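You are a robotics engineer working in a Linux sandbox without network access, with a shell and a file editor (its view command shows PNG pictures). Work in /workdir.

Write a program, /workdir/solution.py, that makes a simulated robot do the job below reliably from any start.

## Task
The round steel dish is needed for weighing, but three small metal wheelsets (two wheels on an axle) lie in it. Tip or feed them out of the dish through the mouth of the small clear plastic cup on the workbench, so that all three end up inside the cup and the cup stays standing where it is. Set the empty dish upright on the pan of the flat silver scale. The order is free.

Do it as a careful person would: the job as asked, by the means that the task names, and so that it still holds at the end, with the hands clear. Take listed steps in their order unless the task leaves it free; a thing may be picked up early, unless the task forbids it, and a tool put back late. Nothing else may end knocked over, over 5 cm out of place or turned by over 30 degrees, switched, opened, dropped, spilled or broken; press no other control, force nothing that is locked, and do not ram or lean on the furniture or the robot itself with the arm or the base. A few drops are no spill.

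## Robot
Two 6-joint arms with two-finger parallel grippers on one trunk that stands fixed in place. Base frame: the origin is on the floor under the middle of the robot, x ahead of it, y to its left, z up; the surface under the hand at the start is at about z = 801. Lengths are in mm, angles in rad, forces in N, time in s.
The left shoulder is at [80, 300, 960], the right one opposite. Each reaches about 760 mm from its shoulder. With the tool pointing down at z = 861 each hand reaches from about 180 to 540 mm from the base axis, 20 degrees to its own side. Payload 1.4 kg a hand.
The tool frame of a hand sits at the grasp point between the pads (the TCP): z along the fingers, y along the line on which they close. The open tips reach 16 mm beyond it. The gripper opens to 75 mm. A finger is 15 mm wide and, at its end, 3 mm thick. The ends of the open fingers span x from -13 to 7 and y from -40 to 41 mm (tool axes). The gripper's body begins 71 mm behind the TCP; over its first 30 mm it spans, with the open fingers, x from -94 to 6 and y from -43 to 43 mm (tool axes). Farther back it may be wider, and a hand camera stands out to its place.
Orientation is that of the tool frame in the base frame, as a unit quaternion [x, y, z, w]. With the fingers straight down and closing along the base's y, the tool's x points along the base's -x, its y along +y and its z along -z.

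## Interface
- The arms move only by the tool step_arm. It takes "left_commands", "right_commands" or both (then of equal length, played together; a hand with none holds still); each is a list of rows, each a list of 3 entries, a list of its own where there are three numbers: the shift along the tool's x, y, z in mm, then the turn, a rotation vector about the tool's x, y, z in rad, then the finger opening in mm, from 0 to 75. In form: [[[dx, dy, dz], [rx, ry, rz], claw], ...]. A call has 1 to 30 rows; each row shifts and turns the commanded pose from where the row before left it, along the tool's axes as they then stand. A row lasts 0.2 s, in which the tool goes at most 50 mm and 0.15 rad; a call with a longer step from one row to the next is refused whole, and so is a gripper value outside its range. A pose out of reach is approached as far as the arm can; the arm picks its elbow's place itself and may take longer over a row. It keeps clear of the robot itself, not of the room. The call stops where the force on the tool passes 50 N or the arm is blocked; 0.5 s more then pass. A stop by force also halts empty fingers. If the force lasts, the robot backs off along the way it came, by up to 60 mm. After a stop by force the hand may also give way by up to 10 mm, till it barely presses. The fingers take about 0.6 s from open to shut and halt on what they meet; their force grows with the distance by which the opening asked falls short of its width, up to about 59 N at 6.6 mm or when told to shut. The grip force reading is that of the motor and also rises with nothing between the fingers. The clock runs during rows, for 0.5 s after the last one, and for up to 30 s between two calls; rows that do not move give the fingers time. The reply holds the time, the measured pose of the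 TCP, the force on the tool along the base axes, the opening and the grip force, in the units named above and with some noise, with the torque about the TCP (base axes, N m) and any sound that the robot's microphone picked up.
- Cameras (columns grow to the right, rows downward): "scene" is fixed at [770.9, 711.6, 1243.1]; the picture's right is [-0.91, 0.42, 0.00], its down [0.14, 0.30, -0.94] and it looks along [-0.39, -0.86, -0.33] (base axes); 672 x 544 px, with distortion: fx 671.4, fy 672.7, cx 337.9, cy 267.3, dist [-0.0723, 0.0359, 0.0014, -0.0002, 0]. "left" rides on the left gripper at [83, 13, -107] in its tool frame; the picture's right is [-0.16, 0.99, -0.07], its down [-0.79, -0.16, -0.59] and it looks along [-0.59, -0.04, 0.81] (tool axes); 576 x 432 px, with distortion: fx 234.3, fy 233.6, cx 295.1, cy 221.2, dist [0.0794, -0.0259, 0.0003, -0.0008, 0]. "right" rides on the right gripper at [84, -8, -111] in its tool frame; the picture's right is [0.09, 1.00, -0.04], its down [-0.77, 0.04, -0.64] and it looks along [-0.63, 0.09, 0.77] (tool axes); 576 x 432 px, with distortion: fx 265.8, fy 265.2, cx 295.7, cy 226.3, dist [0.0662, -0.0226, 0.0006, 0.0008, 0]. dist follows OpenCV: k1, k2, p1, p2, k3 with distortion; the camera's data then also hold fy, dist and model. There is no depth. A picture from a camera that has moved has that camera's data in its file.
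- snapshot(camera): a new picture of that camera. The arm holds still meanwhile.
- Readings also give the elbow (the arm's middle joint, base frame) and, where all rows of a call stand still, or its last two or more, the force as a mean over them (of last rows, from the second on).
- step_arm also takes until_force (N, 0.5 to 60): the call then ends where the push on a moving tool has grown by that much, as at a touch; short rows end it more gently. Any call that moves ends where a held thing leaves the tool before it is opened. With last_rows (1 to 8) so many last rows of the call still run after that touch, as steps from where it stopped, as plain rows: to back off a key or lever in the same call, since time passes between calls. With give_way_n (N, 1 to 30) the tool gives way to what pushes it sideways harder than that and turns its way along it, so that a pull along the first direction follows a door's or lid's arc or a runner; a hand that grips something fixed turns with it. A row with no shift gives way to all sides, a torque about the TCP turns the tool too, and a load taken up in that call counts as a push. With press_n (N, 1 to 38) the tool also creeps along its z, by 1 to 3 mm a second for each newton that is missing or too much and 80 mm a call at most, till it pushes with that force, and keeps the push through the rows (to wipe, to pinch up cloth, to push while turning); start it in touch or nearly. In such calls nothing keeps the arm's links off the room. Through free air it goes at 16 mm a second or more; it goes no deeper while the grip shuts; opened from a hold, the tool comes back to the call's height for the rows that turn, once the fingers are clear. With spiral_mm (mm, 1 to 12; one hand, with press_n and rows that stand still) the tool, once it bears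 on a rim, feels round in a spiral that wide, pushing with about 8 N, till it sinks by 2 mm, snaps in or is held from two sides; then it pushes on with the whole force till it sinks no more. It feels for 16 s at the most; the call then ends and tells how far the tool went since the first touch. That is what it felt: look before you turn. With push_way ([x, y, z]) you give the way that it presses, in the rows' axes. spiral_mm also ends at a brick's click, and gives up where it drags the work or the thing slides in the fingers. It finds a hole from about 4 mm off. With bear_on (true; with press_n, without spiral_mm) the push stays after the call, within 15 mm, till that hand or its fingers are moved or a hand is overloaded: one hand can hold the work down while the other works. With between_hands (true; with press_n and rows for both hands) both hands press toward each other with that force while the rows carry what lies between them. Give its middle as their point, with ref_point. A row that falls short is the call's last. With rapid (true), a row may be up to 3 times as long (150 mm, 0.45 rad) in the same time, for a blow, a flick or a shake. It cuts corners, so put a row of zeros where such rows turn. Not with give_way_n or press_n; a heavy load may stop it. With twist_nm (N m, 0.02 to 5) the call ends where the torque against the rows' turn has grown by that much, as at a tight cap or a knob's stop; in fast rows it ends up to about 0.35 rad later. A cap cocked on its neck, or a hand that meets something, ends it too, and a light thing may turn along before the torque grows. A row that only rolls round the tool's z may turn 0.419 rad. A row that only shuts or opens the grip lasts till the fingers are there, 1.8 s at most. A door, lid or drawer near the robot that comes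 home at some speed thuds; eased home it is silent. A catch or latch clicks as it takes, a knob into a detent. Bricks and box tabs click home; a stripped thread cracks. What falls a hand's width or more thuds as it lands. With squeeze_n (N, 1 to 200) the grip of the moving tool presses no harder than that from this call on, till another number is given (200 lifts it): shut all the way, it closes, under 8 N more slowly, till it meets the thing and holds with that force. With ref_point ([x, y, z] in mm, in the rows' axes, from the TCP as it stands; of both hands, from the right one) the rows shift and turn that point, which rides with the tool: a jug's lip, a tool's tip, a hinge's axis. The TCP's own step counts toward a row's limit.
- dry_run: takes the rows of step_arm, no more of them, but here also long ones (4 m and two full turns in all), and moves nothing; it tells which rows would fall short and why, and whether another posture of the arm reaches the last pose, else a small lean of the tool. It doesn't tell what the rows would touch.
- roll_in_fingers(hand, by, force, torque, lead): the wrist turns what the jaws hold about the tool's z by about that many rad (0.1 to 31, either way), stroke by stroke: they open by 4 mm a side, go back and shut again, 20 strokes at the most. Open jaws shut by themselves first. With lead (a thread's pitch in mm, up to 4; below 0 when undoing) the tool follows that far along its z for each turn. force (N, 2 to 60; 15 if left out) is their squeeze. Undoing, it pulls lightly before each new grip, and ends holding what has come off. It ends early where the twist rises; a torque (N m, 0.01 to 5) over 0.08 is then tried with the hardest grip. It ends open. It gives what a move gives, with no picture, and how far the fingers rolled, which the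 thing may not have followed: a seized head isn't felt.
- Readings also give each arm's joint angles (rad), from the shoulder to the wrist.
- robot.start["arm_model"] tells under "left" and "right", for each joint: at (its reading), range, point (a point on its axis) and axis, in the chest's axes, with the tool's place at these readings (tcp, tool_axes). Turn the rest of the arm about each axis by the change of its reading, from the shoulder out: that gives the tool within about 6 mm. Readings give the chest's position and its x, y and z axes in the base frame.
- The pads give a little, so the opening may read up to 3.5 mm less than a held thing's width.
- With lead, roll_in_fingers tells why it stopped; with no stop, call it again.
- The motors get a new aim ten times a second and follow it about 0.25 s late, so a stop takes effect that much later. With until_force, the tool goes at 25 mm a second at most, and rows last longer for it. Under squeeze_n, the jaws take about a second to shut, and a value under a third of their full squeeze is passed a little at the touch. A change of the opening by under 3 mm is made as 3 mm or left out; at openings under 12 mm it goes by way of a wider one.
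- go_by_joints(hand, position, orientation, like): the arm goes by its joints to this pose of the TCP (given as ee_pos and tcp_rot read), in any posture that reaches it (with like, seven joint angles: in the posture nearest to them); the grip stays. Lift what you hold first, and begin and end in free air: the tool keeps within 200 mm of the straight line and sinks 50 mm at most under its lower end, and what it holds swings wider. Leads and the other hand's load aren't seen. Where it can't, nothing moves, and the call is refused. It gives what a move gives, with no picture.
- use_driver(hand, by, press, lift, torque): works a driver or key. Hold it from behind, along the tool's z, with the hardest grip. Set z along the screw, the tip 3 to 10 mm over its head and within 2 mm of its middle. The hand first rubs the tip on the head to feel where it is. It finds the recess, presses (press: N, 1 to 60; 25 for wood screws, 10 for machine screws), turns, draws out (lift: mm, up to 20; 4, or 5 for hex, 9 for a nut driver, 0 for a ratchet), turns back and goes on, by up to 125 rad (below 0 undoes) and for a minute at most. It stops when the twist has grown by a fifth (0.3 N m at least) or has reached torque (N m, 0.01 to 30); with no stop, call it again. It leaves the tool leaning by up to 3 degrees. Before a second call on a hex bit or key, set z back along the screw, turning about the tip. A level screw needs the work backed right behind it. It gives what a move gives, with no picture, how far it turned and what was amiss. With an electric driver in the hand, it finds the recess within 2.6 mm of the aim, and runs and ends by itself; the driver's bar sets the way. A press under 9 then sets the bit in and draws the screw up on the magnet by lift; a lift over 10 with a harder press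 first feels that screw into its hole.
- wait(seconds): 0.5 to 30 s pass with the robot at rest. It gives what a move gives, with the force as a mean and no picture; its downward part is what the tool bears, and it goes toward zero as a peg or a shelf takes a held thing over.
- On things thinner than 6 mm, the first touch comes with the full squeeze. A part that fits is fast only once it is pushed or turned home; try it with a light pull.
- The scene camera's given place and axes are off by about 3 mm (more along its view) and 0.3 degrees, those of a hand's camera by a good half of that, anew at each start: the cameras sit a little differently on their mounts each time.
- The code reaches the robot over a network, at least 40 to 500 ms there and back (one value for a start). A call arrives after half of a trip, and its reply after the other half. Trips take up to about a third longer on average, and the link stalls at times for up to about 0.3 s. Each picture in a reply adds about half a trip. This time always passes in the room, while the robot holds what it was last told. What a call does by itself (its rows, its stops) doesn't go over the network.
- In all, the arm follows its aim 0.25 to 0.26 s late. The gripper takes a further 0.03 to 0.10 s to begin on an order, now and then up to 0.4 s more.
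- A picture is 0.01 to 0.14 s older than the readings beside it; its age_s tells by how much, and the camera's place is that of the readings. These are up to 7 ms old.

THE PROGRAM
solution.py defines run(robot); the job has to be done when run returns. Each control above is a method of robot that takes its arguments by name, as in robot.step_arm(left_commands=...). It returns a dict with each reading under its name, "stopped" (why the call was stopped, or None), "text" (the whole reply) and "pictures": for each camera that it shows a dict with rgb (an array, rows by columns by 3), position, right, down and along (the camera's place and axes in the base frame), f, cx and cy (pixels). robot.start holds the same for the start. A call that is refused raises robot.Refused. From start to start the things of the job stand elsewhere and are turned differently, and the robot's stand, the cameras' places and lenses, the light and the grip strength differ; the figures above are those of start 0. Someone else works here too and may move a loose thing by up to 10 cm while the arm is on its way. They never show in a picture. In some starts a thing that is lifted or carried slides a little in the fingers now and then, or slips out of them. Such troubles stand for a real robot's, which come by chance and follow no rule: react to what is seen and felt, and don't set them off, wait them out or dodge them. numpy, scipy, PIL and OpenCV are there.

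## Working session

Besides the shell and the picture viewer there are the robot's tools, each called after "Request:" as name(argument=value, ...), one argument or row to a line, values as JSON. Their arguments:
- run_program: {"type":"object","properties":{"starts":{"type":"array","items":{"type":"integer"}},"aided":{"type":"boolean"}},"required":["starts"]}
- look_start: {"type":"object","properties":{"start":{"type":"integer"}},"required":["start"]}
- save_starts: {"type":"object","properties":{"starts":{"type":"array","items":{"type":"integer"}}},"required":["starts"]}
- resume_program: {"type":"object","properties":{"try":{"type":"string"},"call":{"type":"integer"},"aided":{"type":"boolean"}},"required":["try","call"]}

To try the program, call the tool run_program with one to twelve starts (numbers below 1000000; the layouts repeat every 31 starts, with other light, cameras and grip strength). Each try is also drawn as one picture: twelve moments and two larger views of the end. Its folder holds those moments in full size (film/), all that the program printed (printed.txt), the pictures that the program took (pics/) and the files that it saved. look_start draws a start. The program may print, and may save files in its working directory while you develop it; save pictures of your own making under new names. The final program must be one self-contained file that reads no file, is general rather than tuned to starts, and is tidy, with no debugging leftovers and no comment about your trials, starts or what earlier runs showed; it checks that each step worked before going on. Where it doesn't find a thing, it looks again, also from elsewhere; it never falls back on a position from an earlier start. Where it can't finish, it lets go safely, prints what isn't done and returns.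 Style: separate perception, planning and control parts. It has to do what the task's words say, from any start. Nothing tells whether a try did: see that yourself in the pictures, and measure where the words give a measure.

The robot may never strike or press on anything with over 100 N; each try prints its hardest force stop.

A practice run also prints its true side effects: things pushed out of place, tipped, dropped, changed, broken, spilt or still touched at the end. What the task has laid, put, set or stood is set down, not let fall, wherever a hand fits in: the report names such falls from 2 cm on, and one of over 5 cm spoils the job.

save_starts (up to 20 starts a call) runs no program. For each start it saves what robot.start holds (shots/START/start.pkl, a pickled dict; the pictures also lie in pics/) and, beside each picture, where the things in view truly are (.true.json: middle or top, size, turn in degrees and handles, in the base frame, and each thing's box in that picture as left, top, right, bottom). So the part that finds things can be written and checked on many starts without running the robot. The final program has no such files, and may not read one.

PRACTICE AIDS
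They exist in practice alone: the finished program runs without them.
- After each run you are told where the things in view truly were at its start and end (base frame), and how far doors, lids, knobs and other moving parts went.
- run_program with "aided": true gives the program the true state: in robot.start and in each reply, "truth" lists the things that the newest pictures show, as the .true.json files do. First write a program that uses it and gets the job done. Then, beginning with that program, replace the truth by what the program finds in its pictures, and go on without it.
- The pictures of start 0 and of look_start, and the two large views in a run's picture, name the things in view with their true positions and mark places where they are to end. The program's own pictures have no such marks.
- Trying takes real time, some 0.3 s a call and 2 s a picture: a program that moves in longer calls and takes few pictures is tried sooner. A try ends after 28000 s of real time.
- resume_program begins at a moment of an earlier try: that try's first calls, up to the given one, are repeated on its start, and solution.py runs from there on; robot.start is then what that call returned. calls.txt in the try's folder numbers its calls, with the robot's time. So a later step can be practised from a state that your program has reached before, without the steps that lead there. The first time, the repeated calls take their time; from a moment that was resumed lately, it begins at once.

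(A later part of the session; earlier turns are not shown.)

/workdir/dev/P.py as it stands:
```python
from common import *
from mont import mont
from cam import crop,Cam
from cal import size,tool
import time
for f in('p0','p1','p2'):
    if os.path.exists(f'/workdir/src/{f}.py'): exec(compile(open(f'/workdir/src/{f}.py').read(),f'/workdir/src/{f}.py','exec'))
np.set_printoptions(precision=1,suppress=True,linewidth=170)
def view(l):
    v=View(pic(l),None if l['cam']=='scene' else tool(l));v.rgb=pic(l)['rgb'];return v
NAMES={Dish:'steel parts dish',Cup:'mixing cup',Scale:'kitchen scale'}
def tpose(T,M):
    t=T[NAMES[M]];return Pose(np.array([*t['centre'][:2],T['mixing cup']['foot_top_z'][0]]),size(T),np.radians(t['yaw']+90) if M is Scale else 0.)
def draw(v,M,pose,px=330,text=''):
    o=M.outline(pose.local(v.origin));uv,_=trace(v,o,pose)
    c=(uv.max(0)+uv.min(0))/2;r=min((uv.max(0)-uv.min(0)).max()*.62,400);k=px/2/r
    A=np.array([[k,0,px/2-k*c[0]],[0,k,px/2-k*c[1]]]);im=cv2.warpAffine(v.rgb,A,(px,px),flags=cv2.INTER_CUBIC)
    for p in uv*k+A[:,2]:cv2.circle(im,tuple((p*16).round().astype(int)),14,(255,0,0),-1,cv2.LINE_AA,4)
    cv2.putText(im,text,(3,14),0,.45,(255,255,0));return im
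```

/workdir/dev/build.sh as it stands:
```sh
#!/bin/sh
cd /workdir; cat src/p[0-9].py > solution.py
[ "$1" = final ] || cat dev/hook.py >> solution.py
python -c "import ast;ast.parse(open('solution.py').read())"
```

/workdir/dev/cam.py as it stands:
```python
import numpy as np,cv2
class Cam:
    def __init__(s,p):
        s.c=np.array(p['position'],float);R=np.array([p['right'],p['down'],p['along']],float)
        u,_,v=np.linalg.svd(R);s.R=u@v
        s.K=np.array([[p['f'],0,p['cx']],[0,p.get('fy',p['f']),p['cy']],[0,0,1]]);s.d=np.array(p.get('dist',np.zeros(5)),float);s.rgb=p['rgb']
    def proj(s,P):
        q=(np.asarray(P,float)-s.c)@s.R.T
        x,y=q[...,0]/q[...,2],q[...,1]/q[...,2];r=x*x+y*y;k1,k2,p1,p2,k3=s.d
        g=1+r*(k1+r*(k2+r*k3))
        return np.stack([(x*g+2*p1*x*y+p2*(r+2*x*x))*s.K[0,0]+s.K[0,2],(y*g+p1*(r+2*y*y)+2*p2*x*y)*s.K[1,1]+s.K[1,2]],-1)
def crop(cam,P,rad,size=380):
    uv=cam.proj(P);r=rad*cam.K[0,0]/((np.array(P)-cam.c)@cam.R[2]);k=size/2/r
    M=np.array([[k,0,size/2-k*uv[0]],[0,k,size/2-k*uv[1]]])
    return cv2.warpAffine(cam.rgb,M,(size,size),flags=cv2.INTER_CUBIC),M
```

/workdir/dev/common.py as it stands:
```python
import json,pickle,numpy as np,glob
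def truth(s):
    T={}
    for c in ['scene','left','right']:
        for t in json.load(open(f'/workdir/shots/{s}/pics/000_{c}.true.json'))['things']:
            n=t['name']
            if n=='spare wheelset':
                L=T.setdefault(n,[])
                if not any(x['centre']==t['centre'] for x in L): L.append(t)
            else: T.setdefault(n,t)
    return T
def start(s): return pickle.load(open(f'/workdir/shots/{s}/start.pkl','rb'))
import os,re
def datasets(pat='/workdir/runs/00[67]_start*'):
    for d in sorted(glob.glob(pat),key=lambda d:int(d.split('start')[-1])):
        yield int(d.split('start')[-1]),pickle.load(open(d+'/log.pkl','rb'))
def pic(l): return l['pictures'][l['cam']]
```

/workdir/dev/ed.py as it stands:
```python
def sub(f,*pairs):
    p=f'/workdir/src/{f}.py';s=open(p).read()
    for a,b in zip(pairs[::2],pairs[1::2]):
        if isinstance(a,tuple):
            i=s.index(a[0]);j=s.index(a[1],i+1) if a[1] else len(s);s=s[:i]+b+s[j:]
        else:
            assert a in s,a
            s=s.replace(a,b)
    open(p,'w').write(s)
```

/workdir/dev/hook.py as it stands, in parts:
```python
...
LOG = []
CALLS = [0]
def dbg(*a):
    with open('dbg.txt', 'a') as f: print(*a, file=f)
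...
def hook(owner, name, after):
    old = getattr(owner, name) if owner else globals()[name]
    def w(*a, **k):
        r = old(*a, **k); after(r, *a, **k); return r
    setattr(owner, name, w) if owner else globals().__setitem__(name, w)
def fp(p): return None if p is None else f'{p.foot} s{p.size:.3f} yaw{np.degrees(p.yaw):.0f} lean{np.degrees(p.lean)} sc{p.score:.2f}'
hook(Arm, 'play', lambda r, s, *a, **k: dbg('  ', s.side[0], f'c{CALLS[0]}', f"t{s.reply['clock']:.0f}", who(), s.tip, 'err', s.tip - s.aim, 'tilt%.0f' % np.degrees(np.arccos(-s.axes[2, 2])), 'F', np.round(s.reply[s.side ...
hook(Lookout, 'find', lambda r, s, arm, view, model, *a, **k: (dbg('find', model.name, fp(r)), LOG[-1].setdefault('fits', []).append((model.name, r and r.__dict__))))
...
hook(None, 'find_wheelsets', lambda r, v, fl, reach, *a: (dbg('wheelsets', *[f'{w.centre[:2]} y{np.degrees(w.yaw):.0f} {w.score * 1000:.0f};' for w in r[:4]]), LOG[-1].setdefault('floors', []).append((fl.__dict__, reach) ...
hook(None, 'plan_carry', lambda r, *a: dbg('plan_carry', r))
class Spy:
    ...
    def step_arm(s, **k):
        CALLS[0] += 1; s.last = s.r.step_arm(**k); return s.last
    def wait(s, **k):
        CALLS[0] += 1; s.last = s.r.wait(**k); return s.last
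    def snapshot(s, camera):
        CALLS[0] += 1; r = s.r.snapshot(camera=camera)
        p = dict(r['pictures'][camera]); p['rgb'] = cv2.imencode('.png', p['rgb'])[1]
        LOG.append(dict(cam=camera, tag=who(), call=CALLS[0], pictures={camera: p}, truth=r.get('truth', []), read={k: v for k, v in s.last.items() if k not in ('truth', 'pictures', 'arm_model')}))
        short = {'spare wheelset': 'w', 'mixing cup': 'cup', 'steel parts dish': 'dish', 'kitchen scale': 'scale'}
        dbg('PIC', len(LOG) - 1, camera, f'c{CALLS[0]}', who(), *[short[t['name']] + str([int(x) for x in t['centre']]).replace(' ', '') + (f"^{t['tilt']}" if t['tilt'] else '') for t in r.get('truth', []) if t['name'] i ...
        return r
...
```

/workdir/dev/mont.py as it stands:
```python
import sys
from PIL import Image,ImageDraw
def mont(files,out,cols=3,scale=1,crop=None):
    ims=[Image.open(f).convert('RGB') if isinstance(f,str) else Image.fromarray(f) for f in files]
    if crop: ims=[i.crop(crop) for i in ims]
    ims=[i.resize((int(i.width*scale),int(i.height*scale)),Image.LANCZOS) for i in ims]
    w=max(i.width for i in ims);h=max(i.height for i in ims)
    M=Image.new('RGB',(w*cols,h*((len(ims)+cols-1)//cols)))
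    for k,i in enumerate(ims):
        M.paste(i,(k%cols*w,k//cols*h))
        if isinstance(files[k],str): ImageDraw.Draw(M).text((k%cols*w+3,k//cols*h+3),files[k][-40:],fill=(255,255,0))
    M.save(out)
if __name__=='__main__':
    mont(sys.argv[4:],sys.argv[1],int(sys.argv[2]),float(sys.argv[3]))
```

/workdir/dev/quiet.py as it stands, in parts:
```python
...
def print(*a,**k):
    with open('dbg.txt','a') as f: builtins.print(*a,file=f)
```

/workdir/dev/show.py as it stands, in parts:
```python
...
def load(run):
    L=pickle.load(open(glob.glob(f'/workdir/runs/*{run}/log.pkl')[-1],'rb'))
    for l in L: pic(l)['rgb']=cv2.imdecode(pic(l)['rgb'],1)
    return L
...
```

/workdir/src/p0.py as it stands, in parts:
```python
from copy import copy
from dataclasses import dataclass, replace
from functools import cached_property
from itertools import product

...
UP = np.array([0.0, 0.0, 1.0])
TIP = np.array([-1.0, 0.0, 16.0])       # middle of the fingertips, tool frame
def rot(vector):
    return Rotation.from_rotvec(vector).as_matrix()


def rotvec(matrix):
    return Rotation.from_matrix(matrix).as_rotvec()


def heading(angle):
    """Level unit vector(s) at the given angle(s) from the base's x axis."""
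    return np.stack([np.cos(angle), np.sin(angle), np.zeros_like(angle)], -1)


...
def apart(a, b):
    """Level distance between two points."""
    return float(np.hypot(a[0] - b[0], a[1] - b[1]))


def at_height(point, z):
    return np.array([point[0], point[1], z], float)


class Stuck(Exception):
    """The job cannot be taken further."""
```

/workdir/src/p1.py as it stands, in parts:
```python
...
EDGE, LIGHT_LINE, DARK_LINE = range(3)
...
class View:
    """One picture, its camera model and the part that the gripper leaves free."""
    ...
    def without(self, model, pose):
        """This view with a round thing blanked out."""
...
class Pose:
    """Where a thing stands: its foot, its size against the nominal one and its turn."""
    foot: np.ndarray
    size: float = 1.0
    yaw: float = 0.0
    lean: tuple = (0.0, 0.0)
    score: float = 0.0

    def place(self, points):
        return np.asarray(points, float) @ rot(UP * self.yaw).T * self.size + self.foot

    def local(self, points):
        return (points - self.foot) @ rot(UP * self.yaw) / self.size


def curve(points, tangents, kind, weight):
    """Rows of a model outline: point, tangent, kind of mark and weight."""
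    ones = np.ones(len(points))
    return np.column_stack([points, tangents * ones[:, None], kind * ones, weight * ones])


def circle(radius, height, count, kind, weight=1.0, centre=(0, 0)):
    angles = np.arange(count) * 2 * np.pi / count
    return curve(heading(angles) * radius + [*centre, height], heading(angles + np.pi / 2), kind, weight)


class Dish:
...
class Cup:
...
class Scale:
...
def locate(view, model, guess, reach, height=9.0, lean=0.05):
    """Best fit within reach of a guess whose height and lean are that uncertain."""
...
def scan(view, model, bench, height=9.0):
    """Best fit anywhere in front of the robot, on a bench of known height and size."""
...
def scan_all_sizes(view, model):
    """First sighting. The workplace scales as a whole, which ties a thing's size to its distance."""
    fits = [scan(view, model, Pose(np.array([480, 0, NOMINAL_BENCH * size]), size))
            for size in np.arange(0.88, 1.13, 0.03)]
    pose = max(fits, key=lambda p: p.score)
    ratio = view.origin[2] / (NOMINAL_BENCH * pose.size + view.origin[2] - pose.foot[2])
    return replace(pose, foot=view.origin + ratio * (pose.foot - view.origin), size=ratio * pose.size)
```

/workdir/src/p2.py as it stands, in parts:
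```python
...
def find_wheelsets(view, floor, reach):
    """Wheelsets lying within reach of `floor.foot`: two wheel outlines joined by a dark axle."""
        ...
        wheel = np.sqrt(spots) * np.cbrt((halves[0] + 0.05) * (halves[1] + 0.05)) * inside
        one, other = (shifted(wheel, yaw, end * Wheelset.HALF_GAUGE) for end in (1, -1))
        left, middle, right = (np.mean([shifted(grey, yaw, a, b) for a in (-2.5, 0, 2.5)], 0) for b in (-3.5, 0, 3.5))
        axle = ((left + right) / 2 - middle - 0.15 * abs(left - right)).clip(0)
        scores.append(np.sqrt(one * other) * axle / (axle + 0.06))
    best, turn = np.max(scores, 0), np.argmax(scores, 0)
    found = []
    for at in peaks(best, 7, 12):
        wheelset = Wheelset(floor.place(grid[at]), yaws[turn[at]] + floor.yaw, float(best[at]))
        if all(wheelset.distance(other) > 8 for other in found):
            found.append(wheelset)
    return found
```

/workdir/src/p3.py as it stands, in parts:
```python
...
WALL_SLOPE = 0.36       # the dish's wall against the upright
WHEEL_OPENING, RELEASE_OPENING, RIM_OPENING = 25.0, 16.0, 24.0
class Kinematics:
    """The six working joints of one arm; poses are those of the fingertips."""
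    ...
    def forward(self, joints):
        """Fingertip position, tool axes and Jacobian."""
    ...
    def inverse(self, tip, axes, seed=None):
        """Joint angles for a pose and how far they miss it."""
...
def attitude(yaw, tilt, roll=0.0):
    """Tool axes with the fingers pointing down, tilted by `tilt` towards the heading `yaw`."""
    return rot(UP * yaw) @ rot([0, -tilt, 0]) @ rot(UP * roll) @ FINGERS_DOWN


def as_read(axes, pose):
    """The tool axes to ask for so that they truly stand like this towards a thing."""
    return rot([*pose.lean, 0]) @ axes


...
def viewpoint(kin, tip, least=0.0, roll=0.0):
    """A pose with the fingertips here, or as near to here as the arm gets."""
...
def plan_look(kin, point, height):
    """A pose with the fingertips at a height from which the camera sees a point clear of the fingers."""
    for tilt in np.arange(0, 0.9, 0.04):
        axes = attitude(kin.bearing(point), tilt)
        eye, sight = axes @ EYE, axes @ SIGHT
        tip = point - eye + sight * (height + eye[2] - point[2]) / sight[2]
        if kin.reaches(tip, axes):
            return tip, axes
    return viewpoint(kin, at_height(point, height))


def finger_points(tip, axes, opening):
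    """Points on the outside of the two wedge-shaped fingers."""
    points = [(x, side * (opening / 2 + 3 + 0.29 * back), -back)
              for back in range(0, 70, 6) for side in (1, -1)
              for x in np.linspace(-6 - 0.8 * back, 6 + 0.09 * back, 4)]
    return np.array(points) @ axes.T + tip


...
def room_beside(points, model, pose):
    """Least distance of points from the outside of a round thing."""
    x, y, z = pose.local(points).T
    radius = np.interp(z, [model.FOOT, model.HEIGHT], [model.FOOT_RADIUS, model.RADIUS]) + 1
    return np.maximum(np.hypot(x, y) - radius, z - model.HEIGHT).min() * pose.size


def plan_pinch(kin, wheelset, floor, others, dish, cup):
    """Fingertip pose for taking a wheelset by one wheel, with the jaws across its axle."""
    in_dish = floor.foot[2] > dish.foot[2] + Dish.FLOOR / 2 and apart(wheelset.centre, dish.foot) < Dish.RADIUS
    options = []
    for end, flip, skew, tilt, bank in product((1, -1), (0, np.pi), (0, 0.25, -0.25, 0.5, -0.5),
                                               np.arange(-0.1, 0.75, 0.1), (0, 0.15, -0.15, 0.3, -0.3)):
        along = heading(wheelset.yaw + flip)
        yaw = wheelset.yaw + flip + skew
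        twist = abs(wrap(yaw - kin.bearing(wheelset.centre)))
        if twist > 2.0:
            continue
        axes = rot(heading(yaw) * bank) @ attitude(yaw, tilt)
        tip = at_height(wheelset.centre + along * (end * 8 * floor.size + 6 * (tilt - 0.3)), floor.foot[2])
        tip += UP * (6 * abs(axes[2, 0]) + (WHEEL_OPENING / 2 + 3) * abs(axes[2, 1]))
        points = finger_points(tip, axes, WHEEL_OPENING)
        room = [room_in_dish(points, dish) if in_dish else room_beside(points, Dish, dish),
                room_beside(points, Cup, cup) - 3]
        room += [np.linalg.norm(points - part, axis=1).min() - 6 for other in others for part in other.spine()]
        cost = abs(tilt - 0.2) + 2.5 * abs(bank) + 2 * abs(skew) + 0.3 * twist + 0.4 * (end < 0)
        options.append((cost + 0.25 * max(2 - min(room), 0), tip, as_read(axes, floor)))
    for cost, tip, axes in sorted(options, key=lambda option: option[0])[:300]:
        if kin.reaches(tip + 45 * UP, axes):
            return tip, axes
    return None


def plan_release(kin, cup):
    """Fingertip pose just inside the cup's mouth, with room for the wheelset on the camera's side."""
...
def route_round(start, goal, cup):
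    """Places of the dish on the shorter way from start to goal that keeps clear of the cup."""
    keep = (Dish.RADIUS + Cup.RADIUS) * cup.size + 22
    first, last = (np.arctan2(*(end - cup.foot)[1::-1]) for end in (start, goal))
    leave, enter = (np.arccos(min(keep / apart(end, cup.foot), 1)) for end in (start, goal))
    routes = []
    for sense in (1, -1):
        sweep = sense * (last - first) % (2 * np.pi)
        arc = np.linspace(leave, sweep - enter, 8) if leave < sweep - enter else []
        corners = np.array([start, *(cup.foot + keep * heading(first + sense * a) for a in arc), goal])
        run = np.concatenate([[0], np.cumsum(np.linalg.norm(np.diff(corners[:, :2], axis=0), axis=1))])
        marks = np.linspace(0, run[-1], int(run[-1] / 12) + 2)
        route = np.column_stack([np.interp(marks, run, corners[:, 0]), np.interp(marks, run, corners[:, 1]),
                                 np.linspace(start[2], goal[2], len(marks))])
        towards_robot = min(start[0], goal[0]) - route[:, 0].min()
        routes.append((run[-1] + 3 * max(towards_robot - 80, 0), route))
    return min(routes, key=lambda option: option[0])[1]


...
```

View /tmp/a.png

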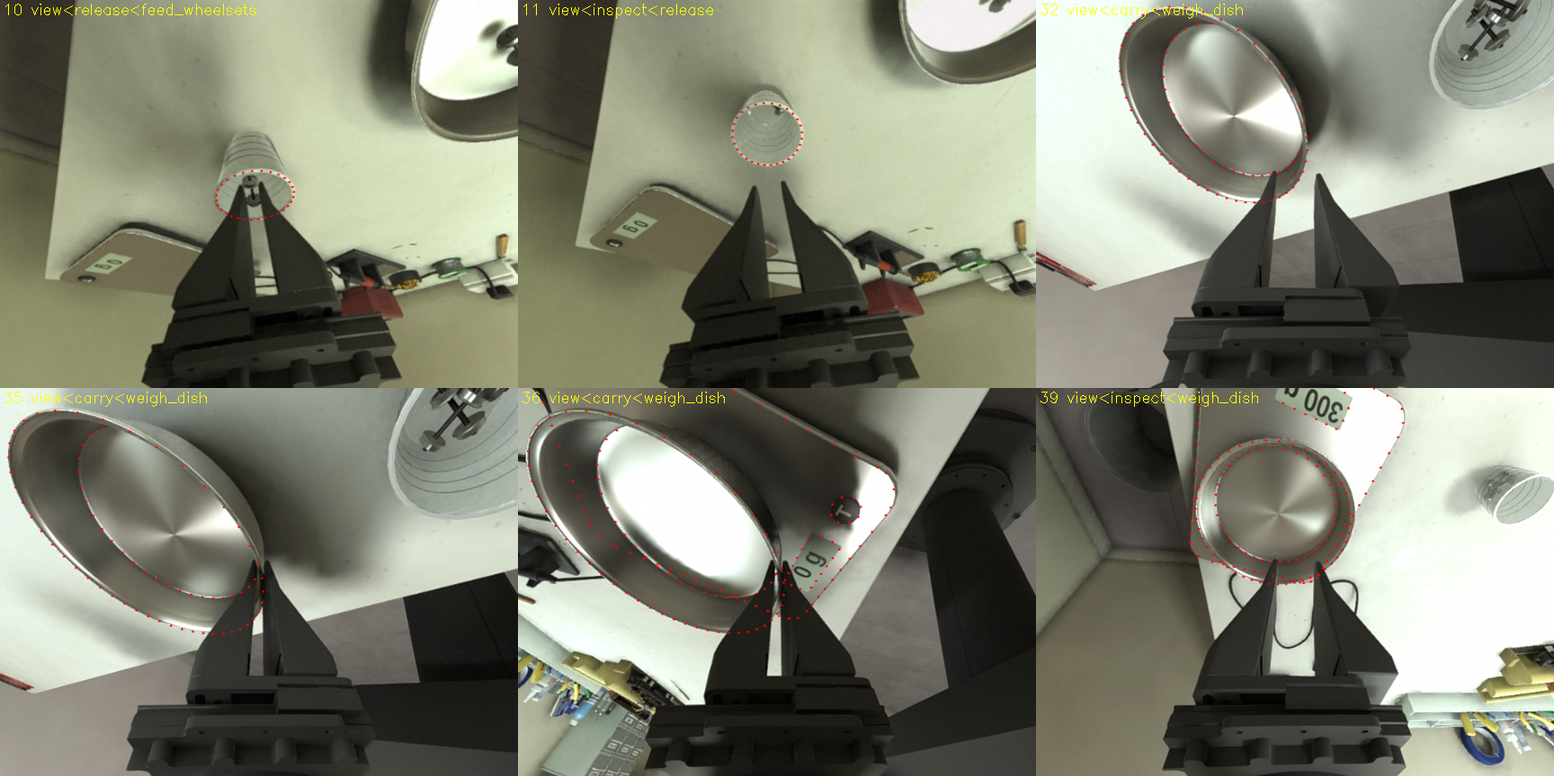

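```bash
cd /workdir && cp -r src src_v1 && cd dev && cat > /tmp/e.py <<'E'
from ed import sub
sub('p1',
'''        return np.vstack([circle(cls.RADIUS, cls.HEIGHT, 90, EDGE), floor[inside]])
''','''        return np.vstack([circle(cls.RADIUS, cls.HEIGHT, 90, EDGE), floor[inside]])

    @classmethod
    def floor(cls, pose):
        return pose.at(pose.place(UP * cls.FLOOR))
''',
'''                parts.append(curve(middle + np.outer(marks, along), along, EDGE, 1.0))
        return np.vstack(parts)
''','''                parts.append(curve(middle + np.outer(marks, along), along, EDGE, 1.0))
        return np.vstack(parts)

    @classmethod
    def pan(cls, pose):
        return replace(pose, foot=pose.place([cls.PAN, 0, cls.HEIGHT]), yaw=0.0)
''',
'''    def place(self, points):
''','''    def at(self, foot):
        return replace(self, foot=foot)

    def place(self, points):
''')
sub('p3',
'WHEEL_OPENING, RELEASE_OPENING, RIM_OPENING = 25.0, 16.0, 24.0','WHEEL_OPENING, RIM_OPENING = 25.0, 24.0',
'''        self.tip = np.array(model["tcp"]) @ turn + chest + self.tool @ TIP
''','''        self.tip = np.array(model["tcp"]) @ turn + chest + self.tool @ TIP
        upper_arm, forearm = np.diff(self.points[1:4], axis=0)
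        bend = np.arctan2(np.linalg.norm(np.cross(upper_arm, forearm)), upper_arm @ forearm)
        self.limits += [0.015, -0.015]
        self.limits[2, 0] = self.rest[2] - bend + 0.2       # the elbow is never quite straight
''',
('    def inverse(','def attitude('),'''    def inverse(self, tip, axes, seed=None):
        """Joint angles for a pose. Where it is out of reach, the attitude gives way before the position."""
        joints = np.array([self.bearing(tip) * self.axes[0, 2], *self.rest[1:]]) if seed is None else seed
        weights = np.array([1, 1, 1, 30, 30, 30])
        for _ in range(30):
            here, turn, jacobian = self.forward(joints)
            miss = np.concatenate([tip - here, rotvec(axes @ turn.T)]) * weights
            jacobian = jacobian * weights[:, None]
            for _ in range(3):
                step = np.linalg.solve(jacobian.T @ jacobian + 4 * np.eye(6), jacobian.T @ miss)
                blocked = np.where(step < 0, joints <= self.limits[:, 0], joints >= self.limits[:, 1])
                jacobian[:, blocked] = 0
            joints = np.clip(joints + step / max(abs(step).max() / 0.3, 1), *self.limits.T)
            if abs(step).max() < 1e-4:
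                break
        return joints

    def reaches(self, tip, axes):
        joints = self.inverse(tip, axes)
        margin = np.minimum(joints - self.limits[:, 0], self.limits[:, 1] - joints)
        return np.linalg.norm(self.forward(joints)[0] - tip) < 0.1 and margin.min() > 0.035 and margin[2] > 0.2

    def rows(self, start, goal, step):
        """Shifts and turns in the tool's axes that turn all joints evenly from start to goal."""
        count = 1
        while True:
            poses = [self.forward(joints)[:2] for joints in np.linspace(start, goal, count + 1)]
            rows = np.array([((tip - axes @ TIP - last) @ last_axes + TIP, rotvec(last_axes.T @ axes))
                             for (last, last_axes), (tip, axes) in zip(poses, poses[1:])])
            excess = (np.linalg.norm(rows, axis=2) / [step, 0.1]).max()
            if excess <= 1:
                return rows.tolist()
            count = int(count * excess) + 1


''',
'def plan_look(kin, point, height):','def plan_look(kin, point, height, roll=0.0):',
'axes = attitude(kin.bearing(point), tilt)\n','axes = attitude(kin.bearing(point), tilt, roll)\n',
'return viewpoint(kin, at_height(point, height))','return viewpoint(kin, at_height(point, height), roll)',
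('def steepest(','def plan_look('),'''def viewpoint(kin, tip, roll=0.0):
    """The most upright pose with the fingertips here, or as near to here as the arm gets."""
    bearing = kin.bearing(tip)
    for back, tilt in product(range(0, 600, 25), np.arange(0, 0.9, 0.04)):
        pose = tip - back * heading(bearing), attitude(bearing, tilt, roll)
        if kin.reaches(*pose):
            return pose
    raise Stuck("no place to look from is in reach")


''',
('def rim_pinch(','def route_round('),'',
('@dataclass\nclass RimGrip',None),'''@dataclass
class Hold:
    """The fingertips' pose against the dish's foot, in axes that swing with the arm."""
    offset: np.ndarray
    axes: np.ndarray

    @classmethod
    def on_rim(cls, size, side, flip, tilt):
        """Astride the wall, at the heading `side` from the dish's middle."""
        down = -(heading(side) * np.sin(WALL_SLOPE) + UP * np.cos(WALL_SLOPE))
        across = flip * (heading(side) * np.cos(WALL_SLOPE) - UP * np.sin(WALL_SLOPE))
        rim = heading(side) * (Dish.RADIUS - 1) + UP * Dish.HEIGHT
        axes = np.column_stack([np.cross(across, down), across, down])
        return cls(size * (rim + 20 * down), axes @ rot([0, -tilt, 0]))

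    @classmethod
    def seen(cls, kin, tip, axes, dish):
        back = rot(-UP * kin.bearing(dish.foot))
        return cls(back @ (tip - dish.foot), back @ rot([*dish.lean, 0]).T @ axes)

    def hand(self, kin, dish):
        """The fingertip pose that goes with a pose of the dish."""
        swing = rot(UP * kin.bearing(dish.foot))
        return dish.foot + swing @ self.offset, as_read(swing @ self.axes, dish)

    def dish(self, tip, axes, size):
        """The pose of the dish that goes with a fingertip pose."""
        turn = axes @ self.axes.T
        lean = np.cross(UP, turn @ UP)
        return Pose(tip - rot(-lean) @ turn @ self.offset, size, lean=tuple(lean[:2]))


def plan_carry(kin, dish, cup, route):
    """A hold on the rim, clear of the cup, with which the arm can follow the whole route."""
    options = product((0, 0.3, -0.3, 0.6, -0.6, 0.9, -0.9), (1, -1), (0.15, 0, 0.3, -0.15, 0.45))
    farthest = max(route, key=lambda foot: apart(foot, kin.points[0]))
    for side, flip, tilt in sorted(options, key=lambda o: abs(o[0]) + 2 * abs(o[2] - 0.15)):
        hold = Hold.on_rim(dish.size, np.pi + side, flip, tilt)
        if room_beside(finger_points(*hold.hand(kin, dish), RIM_OPENING), Cup, cup) < 12:
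            continue
        if all(kin.reaches(*hold.hand(kin, dish.at(foot + 45 * UP))) for foot in (farthest, route[0], route[-1])):
            return hold
    return None
''')
E
python /tmp/e.py 2>&1 || PYTHONPATH=. python /tmp/e.py
cat > t12.py <<'E'
from P import *
exec(open('/workdir/src/p3.py').read())
_on=Hold.on_rim.__func__
def on(cls,*a):
    h=_on(cls,*a);h.a=(round(a[1]-np.pi,2),)+a[2:];return h
Hold.on_rim=classmethod(on)
for s in range(31):
    T=truth(s);S=start(s);K={k:Kinematics(S,k) for k in('left','right')}
    d,c,sc=(tpose(T,M) for M in(Dish,Cup,Scale));pan=Scale.pan(sc)
    r=route_round(d.foot,pan.foot,c);t=time.time()
    H={k:plan_carry(K[k],d,c,r) for k in K}
    iron=''
    if 'soldering iron cord' in T:
        co=np.array(T['soldering iron cord']['corners']);e=co[np.argmax(co[:,2])];iron=f'{e} {min(apart(e,p) for p in r)-76*d.size:.0f}'
    print(s,'rd %.0f'%apart(d.foot,K['right'].points[0]),'x %.0f..%.0f'%(r[:,0].min(),r[:,0].max()),'front %.0f'%(sc.foot[0]-112*d.size),{k:h and h.a for k,h in H.items()},iron,'%.1fs'%(time.time()-t))
print(K['left'].limits.tolist())
E
python t12.py
```

```text
Traceback (most recent call last):
  File "/tmp/e.py", line 1, in <module>
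    from ed import sub
ModuleNotFoundError: No module named 'ed'
0 rd 612 x 476..555 front 358 {'left': None, 'right': (0.0, 1, 0.15)} [ 907. -272.  818.] 325 0.2s
1 rd 722 x 507..526 front 372 {'left': (0.3, 1, 0), 'right': None} [ 924. -219.  850.] 341 0.2s
2 rd 646 x 370..487 front 366 {'left': (0.0, 1, 0.15), 'right': (0.0, 1, 0.15)}  0.0s
3 rd 706 x 531..577 front 396 {'left': None, 'right': None} [717. -99. 864.] 86 0.3s
4 rd 621 x 380..458 front 327 {'left': (0.0, 1, 0.15), 'right': (0.0, 1, 0.15)} [648. -63. 834.] 141 0.0s
5 rd 680 x 539..553 front 405 {'left': None, 'right': None} [ 971. -296.  836.] 355 0.3s
6 rd 593 x 407..561 front 330 {'left': (0.3, 1, -0.15), 'right': (0.0, 1, 0.15)} [635. -77. 844.] 25 0.1s
7 rd 582 x 422..557 front 301 {'left': (0.0, 1, 0.15), 'right': (0.0, 1, 0.15)}  0.0s
8 rd 607 x 435..501 front 316 {'left': (0.0, 1, 0.15), 'right': (-0.3, 1, 0.15)} [ 821. -235.  738.] 312 0.0s
9 rd 652 x 467..581 front 351 {'left': None, 'right': (0.3, 1, 0)} [ 945. -237.  857.] 351 0.2s
10 rd 647 x 486..514 front 397 {'left': (0.3, 1, 0), 'right': (0.3, -1, 0.15)}  0.0s
11 rd 677 x 476..605 front 378 {'left': (0.3, 1, 0), 'right': None} [714. -17. 853.] 59 0.1s
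12 rd 563 x 433..459 front 300 {'left': None, 'right': (0.0, 1, 0.15)} [ 621. -229.  841.] 104 0.2s
13 rd 635 x 486..533 front 365 {'left': (0.0, 1, 0.15), 'right': (0.0, 1, 0.15)}  0.0s
14 rd 623 x 425..575 front 295 {'left': (0.0, 1, 0.15), 'right': (0.0, 1, 0.15)} [613. -88. 838.] 5 0.0s
15 rd 642 x 489..519 front 367 {'left': None, 'right': (0.0, 1, 0.15)}  0.2s
16 rd 583 x 419..572 front 315 {'left': None, 'right': (0.0, 1, 0.15)} [ 644. -129.  863.] 30 0.2s
17 rd 588 x 441..485 front 309 {'left': None, 'right': (0.0, 1, 0.15)} [ 885. -319.  837.] 359 0.2s
18 rd 637 x 471..577 front 336 {'left': None, 'right': (0.0, 1, 0.15)} [ 924. -315.  852.] 354 0.2s
19 rd 642 x 420..531 front 341 {'left': (0.0, 1, 0.15), 'right': (0.0, 1, 0.15)} [650. -45. 831.] 58 0.0s
20 rd 663 x 493..610 front 357 {'left': None, 'right': (0.3, 1, -0.15)} [ 696. -117.  873.] 24 0.2s
21 rd 681 x 500..552 front 418 {'left': (0.3, 1, 0), 'right': (0.3, 1, -0.15)}  0.1s
22 rd 644 x 503..514 front 371 {'left': None, 'right': (0.0, 1, 0.15)} [ 938. -273.  828.] 358 0.2s
23 rd 620 x 460..571 front 358 {'left': (0.3, 1, -0.15), 'right': (0.0, 1, 0.15)}  0.1s
24 rd 648 x 444..544 front 315 {'left': None, 'right': (0.0, 1, 0.15)} [ 882. -286.  816.] 331 0.2s
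25 rd 618 x 441..484 front 358 {'left': (0.0, 1, 0.15), 'right': (0.0, 1, 0.15)}  0.0s
26 rd 637 x 486..539 front 374 {'left': None, 'right': (0.0, 1, 0.15)} [ 709. -117.  840.] 96 0.2s
27 rd 634 x 351..453 front 317 {'left': (0.3, 1, 0), 'right': (0.0, 1, 0.15)} [ 882. -268.  859.] 353 0.0s
28 rd 617 x 408..474 front 318 {'left': (0.0, 1, 0.15), 'right': (-0.3, 1, 0)}  0.0s
29 rd 620 x 403..467 front 334 {'left': None, 'right': (0.0, 1, 0.15)} [ 915. -236.  826.] 371 0.2s
30 rd 602 x 468..548 front 361 {'left': None, 'right': (-0.3, 1, 0.15)} [ 678. -135.  848.] 80 0.2s
[[-2.5680899999999998, 3.00442], [-1.52089, 2.0444899999999997], [0.4404171889368887, 3.03933], [-1.52089, 1.52089], [0.049909999999999996, 3.09169], [-2.0444899999999997, 2.0444899999999997]]
```

```bash
cd /workdir && cat > src/p4.py <<'E'


# ======================================================================
# Control
# ======================================================================

SAFE_HEIGHT = 960.0     # fingertips here clear the job's things on any bench
FRICTION = np.array([0.001, 0.011, 0.009, 0.007, 0, 0])     # how far a turning joint trails its aim
LIGHT_JOINTS = [0, 2, 3]        # enough to shift the fingertips without the sticky shoulder


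class Arm:
    """Moves one hand by its fingertips. `aim` holds the commanded joints, which the soft arm trails."""

    def __init__(self, robot, side):
        self.robot, self.side, self.reply = robot, side, robot.start
        self.kin = Kinematics(robot.start, side)
        self.outward = 1 if side == "left" else -1
        self.aim, self.sag, self.opening = self.joints, np.zeros(6), 75.0
        self.parked = self.aim_known = self.loaded = False

    @property
    def axes(self):
        return Rotation.from_quat(self.reply[f"{self.side}_tcp_rot"]).as_matrix()

    @property
    def tip(self):
        return self.reply[f"{self.side}_ee_pos"] + self.axes @ TIP

    @property
    def joints(self):
        return self.kin.inverse(self.tip, self.axes, np.array(self.reply[f"{self.side}_joint angles"])[self.kin.used])

    @property
    def gap(self):
        return self.reply[f"{self.side}_finger_gap"]

    @property
    def holding(self):
        return self.opening == 0 and self.gap > 1

    def view(self):
        picture = self.robot.snapshot(camera=self.side)["pictures"][self.side]
        return View(picture, (self.tip - self.axes @ TIP, self.axes, self.gap))

    def play(self, goal, step=30.0, opening=None, rest=0, **limits):
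        """Turn the joints to a goal in rows of at most `step` mm. False if the arm was stopped."""
        self.opening = self.opening if opening is None else float(opening)
        goal = np.clip(goal, *self.kin.limits.T)
        rows = [[*row, self.opening] for row in self.kin.rows(self.aim, goal, step) + [[[0] * 3] * 2] * rest]
        self.aim, self.parked = goal, False
        for first in range(0, len(rows), 30):
            try:
                self.reply = self.robot.step_arm(**{f"{self.side}_commands": rows[first:first + 30]}, **limits)
                failed = self.reply["stopped"] or any("out of reach" in key for key in self.reply)
            except self.robot.Refused:
                failed = True
            if failed:
                self.aim, self.aim_known = self.joints + self.sag, False
                return False
        return True

    def restate_aim(self):
        """Rows are relative, so at the start and after a stop the robot is told the pose outright."""
        tip, axes, _ = self.kin.forward(self.aim)
        with suppress(self.robot.Refused):
            self.reply = self.robot.go_by_joints(
                hand=self.side, position=(tip - axes @ TIP).tolist(),
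                orientation=Rotation.from_matrix(axes).as_quat().tolist(), like=self.reply[f"{self.side}_joint angles"])
            self.aim_known = not self.reply["stopped"]

    def travel(self, tip, axes, **options):
        """Go to a pose through free air and come to rest."""
        if not self.aim_known:
            self.restate_aim()
        return self.play(self.kin.inverse(tip, axes), rest=1, **options)

    def shift(self, way, **options):
        """Move the aim by a short way."""
        tip, axes, _ = self.kin.forward(self.aim)
        return self.play(self.kin.inverse(tip + way, axes, self.aim), **options)

    def nudge(self, tip, axes=None, step=10.0):
        """A move from where the hand is, with each joint led by its friction and its sag under a load."""
        here = self.joints
        if axes is None:
            change = np.zeros(6)
            change[LIGHT_JOINTS] = np.linalg.pinv(self.kin.forward(here)[2][:3, LIGHT_JOINTS], 0.05) @ (tip - self.tip)
        else:
            change = self.kin.inverse(tip, axes, here) - here
        way, lead = np.sign(change), self.aim - self.sag - here
        lead = np.where((abs(change) > 0.002) & (FRICTION > 0) & (way * lead < FRICTION), way * FRICTION, lead)
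        went = self.play(here + change + lead + self.sag, step)
        if self.loaded:
            moved = self.joints - here
            self.sag = np.where(abs(moved) > 0.004, self.aim - self.joints - np.sign(moved) * FRICTION, self.sag)
        return went

    def settle(self, tip, axes, within=1.5):
        """Close in on a pose until the readings are there. False if they don't get near."""
        for _ in range(5):
            if apart(tip, self.tip) < within and abs(tip[2] - self.tip[2]) < within + 2:
                break
            if not self.nudge(tip, axes if np.linalg.norm(tip - self.tip) > 8 else None):
                break
            if np.linalg.norm(self.kin.forward(self.aim - self.sag)[0] - self.tip) > 24:
                break
        return apart(tip, self.tip) < within + 3 and abs(tip[2] - self.tip[2]) < within + 5

    def touch_down(self, expected, leeway=12.0):
        """Sink in small steps until the hand no longer follows. False if nothing was met."""
        heights = [self.tip[2]]
        while heights[-1] > expected - leeway and len(heights) < 40:
            if not self.nudge(self.tip - 2.5 * UP, self.axes):
                return True
            heights.append(self.tip[2])
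            patience = 2 if heights[-1] < expected + 2 else 4
            if len(heights) > patience and heights[-1 - patience] - heights[-1] < 0.8 * patience:
                return True
        return False

    def let_go(self, opening):
        """Take the strain out of the arm, open, and draw the fingers back."""
        self.loaded, self.sag = False, np.zeros(6)
        self.play(self.joints, step=4)
        self.play(self.aim, opening=opening, rest=3)
        self.shift(12 * UP - 30 * self.axes[:, 2], step=10)

    def rise(self, height):
        if self.tip[2] < height - 3:
            self.shift((height + 7 - self.kin.forward(self.aim)[0][2]) * UP, step=15)

    def from_shoulder(self, radius, angle, height):
        return at_height(self.kin.points[0] + radius * heading(self.outward * angle), height)

    def park(self):
        if not self.parked:
            self.rise(min(self.tip[2] + 80, SAFE_HEIGHT))
            self.parked = self.travel(*viewpoint(self.kin, self.from_shoulder(230, 0.5, 980)))
E
cat > src/p5.py <<'E'


class Lookout:
    """Finds the things and keeps where each hand last saw them."""

    def __init__(self, robot, arms):
        self.robot, self.arms = robot, arms
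        self.bench = None       # a thing on the bench, for the bench's height and the common size
        self.overview = None    # the last wide picture that showed a thing
        self.latest = {}        # model -> pose, by any camera
        self.close = {}         # (arm, model) -> pose, in that arm's own readings

    def nearest_arm(self, *points):
        return min(self.arms, key=lambda arm: max(apart(point, arm.kin.points[0]) for point in points))

    def take_turn(self, arm):
        """Get the other arm out of the way and this one above the things."""
        for other in self.arms:
            if other is not arm:
                other.park()
        arm.rise(self.clear_height(arm))

    def clear_height(self, arm):
        if self.bench is None:
            return SAFE_HEIGHT
        return self.close.get((arm, Cup), self.bench).place(UP * Cup.HEIGHT)[2] + 32

    def scene(self):
        return View(self.robot.snapshot(camera="scene")["pictures"]["scene"])

    def look_at(self, arm, point, height, roll=0.0):
        self.take_turn(arm)
        pose = plan_look(arm.kin, point, max(height, self.clear_height(arm)), roll)
        arm.travel(*pose, opening=0 if arm.holding else 75)
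        return arm.view()

    def overviews(self, first):
        """Pictures of the bench from ever more places."""
        yield self.scene()
        if not all(arm.parked for arm in self.arms):
            for arm in self.arms:
                arm.park()
            yield self.scene()
        for arm in sorted(self.arms, key=lambda a: a is not first):
            for radius, angle, roll in ((430, -0.3, 0), (430, 0.1, 0), (450, -0.7, 0), (470, -0.4, -1), (520, -0.8, 1)):
                self.take_turn(arm)
                arm.travel(*viewpoint(arm.kin, arm.from_shoulder(radius, angle, SAFE_HEIGHT + 10), roll * arm.outward))
                yield arm.view()

    def sightings(self, arm, model):
        """Places where a thing may be: where it last was, then what further pictures show."""
        views = self.overviews(arm)
        if model in self.latest:
            yield self.guess(arm, model)
        elif self.overview:
            views = chain([self.overview], views)
        for view in views:
            if self.bench is None:
                pose = scan_all_sizes(view, model)
            else:
                pose = scan(view, model, self.bench, 9.0 if view.on_hand or model is Dish else 2.0)
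            if pose.score > model.pass_mark:
                self.overview = view
                yield replace(pose, lean=(0.0, 0.0))

    def rough(self, model):
        """About where a thing stands."""
        for pose in self.sightings(self.arms[0], model):
            return self.latest.setdefault(model, pose)
        raise Stuck(f"the {model.name} was not found")

    def guess(self, arm, model):
        own, latest = self.close.get((arm, model)), self.latest[model]
        return own if own and apart(own.foot, latest.foot) < 30 else replace(latest, lean=(0.0, 0.0))

    def note(self, arm, model, pose):
        self.close[arm, model] = self.latest[model] = pose
        return pose

    def find(self, arm, view, model, guess=None):
        """A thing's pose in a hand's picture: first close to the guess, then farther round it."""
        guess = guess or self.guess(arm, model)
        pose = locate(view, model, guess, 25)
        if pose.score < model.pass_mark + 0.12:
            pose = max(pose, locate(view, model, guess, 115), key=lambda p: p.score)
        return self.note(arm, model, pose) if pose.score >= model.pass_mark else None

    def inspect(self, arm, model, roll=0.0):
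        """Bring a hand over a thing and measure it from there."""
        above = {Dish: 95, Cup: 90, Scale: 160}[model]
        for sighting in self.sightings(arm, model):
            guess = sighting
            for _ in range(3):
                view = self.look_at(arm, guess.place(UP * model.HEIGHT), guess.foot[2] + above, roll)
                pose = self.find(arm, view, model, guess)
                if pose is None:
                    break
                first, self.bench = self.bench is None, self.bench or sighting
                if apart(pose.foot, guess.foot) < 30 and not first:
                    return pose, view
                guess = pose
        raise Stuck(f"the {model.name} was not found")


class Feeder:
    """Takes the wheelsets one by one and lets them into the cup."""
    COUNT = 3

    def __init__(self, lookout):
        self.look = lookout
        self.fed = 0

    def empty_dish(self):
        """Feed what lies in the dish, until looks from three sides show nothing more."""
        look, blanks, misses = self.look, 0, 0
        while self.fed < self.COUNT and blanks < 3:
            if misses > 9:
                raise Stuck("a wheelset could not be taken out of the dish")
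            arm = self.ready_arm(look.rough(Dish).foot)
            dish, view = look.inspect(arm, Dish, roll=(0, 1.1, -1.1)[(blanks + misses // 2) % 3])
            found = wheelsets_in_dish(view, dish)
            blanks = 0 if found else blanks + 1
            if found and not self.feed(arm, found[misses % len(found)], found):
                misses += 1

    def ready_arm(self, place):
        """The arm that best reaches both a place and the cup, once it has seen the cup itself."""
        arm = self.look.nearest_arm(place, self.look.rough(Cup).foot)
        if (arm, Cup) not in self.look.close:
            self.look.inspect(arm, Cup)
        return arm

    def feed(self, arm, wheelset, found):
        pinch = self.line_up(arm, wheelset, found)
        if pinch is None or not self.take(arm, *pinch):
            return False
        try:
            released = self.release(arm)
        except Stuck:
            self.put_back(arm, *pinch)
            raise
        self.fed += released
        return released

    def line_up(self, arm, wheelset, found):
        """Hover over a wheelset and plan the pinch again from what the hand sees there."""
        look = self.look
        pinch = plan_pinch(arm.kin, wheelset, found, look.guess(arm, Dish), look.guess(arm, Cup))
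        if pinch is None or not arm.travel(pinch[0] + 42 * UP, pinch[1], opening=55):
            return None
        view = arm.view()
        dish = look.find(arm, view, Dish)
        found = wheelsets_in_dish(view, dish) if dish else []
        again = min(found, key=lambda other: apart(other.centre, wheelset.centre), default=None)
        if again is None or apart(again.centre, wheelset.centre) > 15:
            return None
        return plan_pinch(arm.kin, again, found, dish, look.guess(arm, Cup))

    def take(self, arm, tip, axes):
        arm.travel(tip + 42 * UP, axes, opening=WHEEL_OPENING)
        if arm.settle(tip + 18 * UP, axes):
            arm.settle(tip + 6 * UP, axes, within=2.5)
            arm.touch_down(tip[2])
            arm.shift(5 * UP, opening=0, rest=6, squeeze_n=20)
        arm.rise(self.look.clear_height(arm))
        return arm.holding

    def release(self, arm):
        """Lower the held wheelset into the cup's mouth and open. False if it was lost on the way."""
        look = self.look
        for _ in range(6):
            cup = look.guess(arm, Cup)
            tip, axes = plan_release(arm.kin, cup)
            look.take_turn(arm)
            arm.travel(tip + 40 * UP, axes, step=20)
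            if not arm.holding:
                return False
            seen = look.find(arm, arm.view(), Cup)
            if seen is None:
                look.inspect(arm, Cup)
            elif apart(seen.foot, cup.foot) < 8 and self.enter_cup(arm, tip + seen.foot - cup.foot, axes, seen):
                held = arm.holding
                arm.play(arm.aim, opening=max(arm.gap + 6, 16), rest=3)
                arm.shift(25 * UP, step=8)
                look.inspect(arm, Cup)
                return held
        raise Stuck("the hand could not be lined up with the cup")

    def enter_cup(self, arm, tip, axes, cup):
        if not (arm.settle(tip + 18 * UP, axes, within=1.0) and arm.settle(tip, axes)):
            return False
        seen = self.look.find(arm, arm.view(), Cup)
        return seen is not None and apart(seen.foot, cup.foot) < 8

    def put_back(self, arm, tip, axes):
        if arm.holding:
            self.look.take_turn(arm)
            arm.travel(at_height(tip, self.look.clear_height(arm)), axes)
            arm.settle(tip + 15 * UP, axes)
            arm.touch_down(tip[2])
            arm.let_go(WHEEL_OPENING)


class Carrier:
    """Takes the dish by its rim, carries it low and round the cup, and stands it on the pan."""
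    CLEARANCE = 25.0

    def __init__(self, lookout):
        self.look = lookout
        self.placed = False

    def weigh_dish(self):
        look = self.look
        for attempt in range(9):
            arm = look.nearest_arm(look.rough(Scale).foot)
            scale, view = look.inspect(arm, Scale)
            pan = Scale.pan(scale)
            dish = apart(look.rough(Dish).foot, pan.foot) < 80 and look.find(arm, view, Dish)
            self.placed = bool(dish) and apart(dish.foot, pan.foot) < 12 + 2 * attempt
            if self.placed:
                return
            if not self.move_dish(arm, pan, onto_scale=True):
                self.bring_nearer(arm, pan)
        raise Stuck("the dish could not be set on the pan")

    def bring_nearer(self, placer, pan):
        """Have the other arm stand the dish farther along its way, within the placing arm's reach."""
        look = self.look
        helper = next(arm for arm in look.arms if arm is not placer)
        cup, dish = look.inspect(helper, Cup)[0], look.inspect(helper, Dish)[0]
        if not self.move_dish(helper, plan_stopover(placer.kin, dish, cup, pan), onto_scale=False):
            raise Stuck("the dish is out of reach")

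    def move_dish(self, arm, goal, onto_scale):
        """One go at standing the dish at the goal. False if that is beyond this arm's reach."""
        look = self.look
        cup, dish = look.inspect(arm, Cup)[0], look.inspect(arm, Dish)[0]
        hold = plan_carry(arm.kin, dish, cup, route_round(dish.foot, goal.foot, cup))
        if hold is not None and self.grasp(arm, hold, dish):
            self.carry(arm, hold, goal, onto_scale)
        return hold is not None

    def grasp(self, arm, hold, dish):
        tip, axes = hold.hand(arm.kin, dish)
        arm.travel(tip - 30 * axes[:, 2] + 35 * UP, axes, opening=RIM_OPENING)
        for back in (34, 12):
            seen = self.look.find(arm, arm.view(), Dish)
            if seen is None or apart(seen.foot, dish.foot) > 25:
                return False
            tip, axes = hold.hand(arm.kin, seen)
            if not arm.settle(tip - back * axes[:, 2], axes, within=3.0):
                return False
        if arm.settle(tip, axes):
            arm.play(arm.aim, opening=0, rest=5, squeeze_n=200)
        return arm.holding

    def carry(self, arm, hold, goal, onto_scale):
        """Stage by stage, seeing anew each time how the dish sits in the fingers and where the things are."""
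        look = self.look
        start = look.guess(arm, Dish)
        bench = look.guess(arm, Cup).foot[2]
        arm.loaded = True
        for stage in range(30):
            view = arm.view()
            dish = locate(view, Dish, hold.dish(arm.tip, arm.axes, start.size), 25, lean=0.08)
            if not arm.holding or dish.score < Dish.pass_mark:
                break
            hold = Hold.seen(arm.kin, arm.tip, arm.axes, dish)
            view = view.without(Dish, dish)
            look.find(arm, view, Cup)
            if onto_scale and apart(dish.foot, goal.foot) < 130 and look.find(arm, view, Scale):
                goal = Scale.pan(look.guess(arm, Scale))
            height = goal.foot[2] + self.CLEARANCE
            if apart(dish.foot, start.foot) < 25 and dish.foot[2] < height - 12 and stage < 10:
                foot = at_height(start.foot, dish.foot[2] + 14)
            elif apart(dish.foot, goal.foot) > 12:
                foot = at_height(route_round(dish.foot, goal.foot, look.guess(arm, Cup))[:7][-1], height)
            else:
                break
            arm.nudge(*hold.hand(arm.kin, goal.at(foot)), step=14)
        here = hold.dish(arm.tip, arm.axes, start.size).foot
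        if apart(here, goal.foot) > 40:
            goal = goal.at(at_height(here, bench))
        if arm.holding:
            tip, axes = hold.hand(arm.kin, goal)
            arm.settle(tip + 12 * UP, axes, within=2.5)
            arm.touch_down(tip[2] + 4, leeway=25)
        arm.let_go(RIM_OPENING)
        look.note(arm, Dish, goal)


def run(robot):
    arms = [Arm(robot, "left"), Arm(robot, "right")]
    lookout = Lookout(robot, arms)
    feeder, carrier = Feeder(lookout), Carrier(lookout)
    try:
        for arm in arms:
            arm.park()
        lookout.inspect(arms[0], Dish)
        feeder.empty_dish()
        carrier.weigh_dish()
    except Stuck as trouble:
        print(f"Stopped: {trouble}.")
    for arm in arms:
        arm.park()
    if feeder.fed < feeder.COUNT:
        print(f"Not done: {feeder.COUNT - feeder.fed} of the wheelsets did not get into the cup.")
    if not carrier.placed:
        print("Not done: the dish does not stand on the scale's pan.")
E
cd dev && cat > /tmp/e.py <<'E'
from ed import sub
sub('p0','from copy import copy','from contextlib import suppress\nfrom copy import copy','import product','import chain, product')
sub('p2','''    score: float
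    RADIUS''','''    score: float
    floor: Pose
    RADIUS''','float(best[at]))','float(best[at]), floor)',
'''            found.append(wheelset)
    return found
''','''            found.append(wheelset)
    return found


def wheelsets_in_dish(view, dish):
    return [w for w in find_wheelsets(view, Dish.floor(dish), Dish.FLOOR_RADIUS - 2) if w.score > 0.033]
''')
sub('p3','def plan_pinch(kin, wheelset, floor, others, dish, cup):','def plan_pinch(kin, wheelset, neighbours, dish, cup):',
'    in_dish = floor','    floor, others = wheelset.floor, [other for other in neighbours if other is not wheelset]\n    in_dish = floor',
'''            return tip, axes
    return None


def route_round''','''            return tip, axes
    raise Stuck("the cup is out of reach")


def route_round''',
'''        towards_robot = min(start[0], goal[0]) - route[:, 0].min()
        routes.append((run[-1] + 3 * max(towards_robot - 80, 0), route))''',
'''        towards_edge = min(start[0] - 40, goal[0] - 105) - route[:, 0].min()
        routes.append((run[-1] + 3 * max(towards_edge, 0), route))''')
s=open('/workdir/dev/hook.py').read()
s=s.replace("s.tip - s.aim,","s.tip - s.kin.forward(s.aim)[0],")
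s=s.replace("    def wait(s","    def go_by_joints(s, **k):\n        CALLS[0] += 1; dbg('anchor'); s.last = s.r.go_by_joints(**k); return s.last\n    def wait(s")
s=s.replace("dbg('plan_carry', r))","dbg('plan_carry', r and r.offset))\nhook(Hold, 'seen', lambda r, kin, tip, axes, d: (dbg('held', fp(d), 'off', r.offset), LOG[-1].setdefault('fits', []).append(('dish', d.__dict__))))\nhook(None, 'plan_pinch', lambda r, *a: dbg('pinch', r and r[0], r and r[1][:, 2] * 57))")
open('/workdir/dev/hook.py','w').write(s)
E
PYTHONPATH=. python /tmp/e.py; cat >> ../src/p3.py <<'E'


def plan_stopover(kin, dish, cup, pan):
    """A place on the bench along the dish's way that lies well within an arm's reach."""
    shoulder = kin.points[0]
    reach = min(apart(dish.foot, shoulder) - 25, 630)
    for foot in route_round(dish.foot, pan.foot, cup):
        if apart(foot, shoulder) < reach and apart(foot, pan.foot) > Dish.RADIUS + np.hypot(*Scale.HALF):
            return dish.at(at_height(foot, dish.foot[2]))
    raise Stuck("the scale's pan is out of reach")
E
./build.sh; python t12.py | cut -c1-40
```

```text
0 rd 612 x 476..555 front 358 {'left': N
1 rd 722 x 507..526 front 372 {'left': (
2 rd 646 x 370..487 front 366 {'left': (
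3 rd 706 x 531..577 front 396 {'left': N
4 rd 621 x 380..458 front 327 {'left': (
5 rd 680 x 539..553 front 405 {'left': N
6 rd 593 x 407..561 front 330 {'left': (
7 rd 582 x 325..425 front 301 {'left': (
8 rd 607 x 435..501 front 316 {'left': (
9 rd 652 x 467..581 front 351 {'left': N
10 rd 647 x 486..514 front 397 {'left': 
11 rd 677 x 476..605 front 378 {'left': 
12 rd 563 x 433..459 front 300 {'left': 
13 rd 635 x 486..533 front 365 {'left': 
14 rd 623 x 327..439 front 295 {'left': 
15 rd 642 x 489..519 front 367 {'left': 
16 rd 583 x 419..572 front 315 {'left': 
17 rd 588 x 441..485 front 309 {'left': 
18 rd 637 x 471..577 front 336 {'left': 
19 rd 642 x 420..531 front 341 {'left': 
20 rd 663 x 493..610 front 357 {'left': 
21 rd 681 x 500..552 front 418 {'left': 
22 rd 644 x 503..514 front 371 {'left': 
23 rd 620 x 460..571 front 358 {'left': 
24 rd 648 x 444..544 front 315 {'left': 
25 rd 618 x 441..484 front 358 {'left': 
26 rd 637 x 486..539 front 374 {'left': 
27 rd 634 x 351..453 front 317 {'left': 
28 rd 617 x 408..474 front 318 {'left': 
29 rd 620 x 403..467 front 334 {'left': 
30 rd 602 x 468..548 front 361 {'left': 
[[-2.5680899999999998, 3.00442], [-1.520
```

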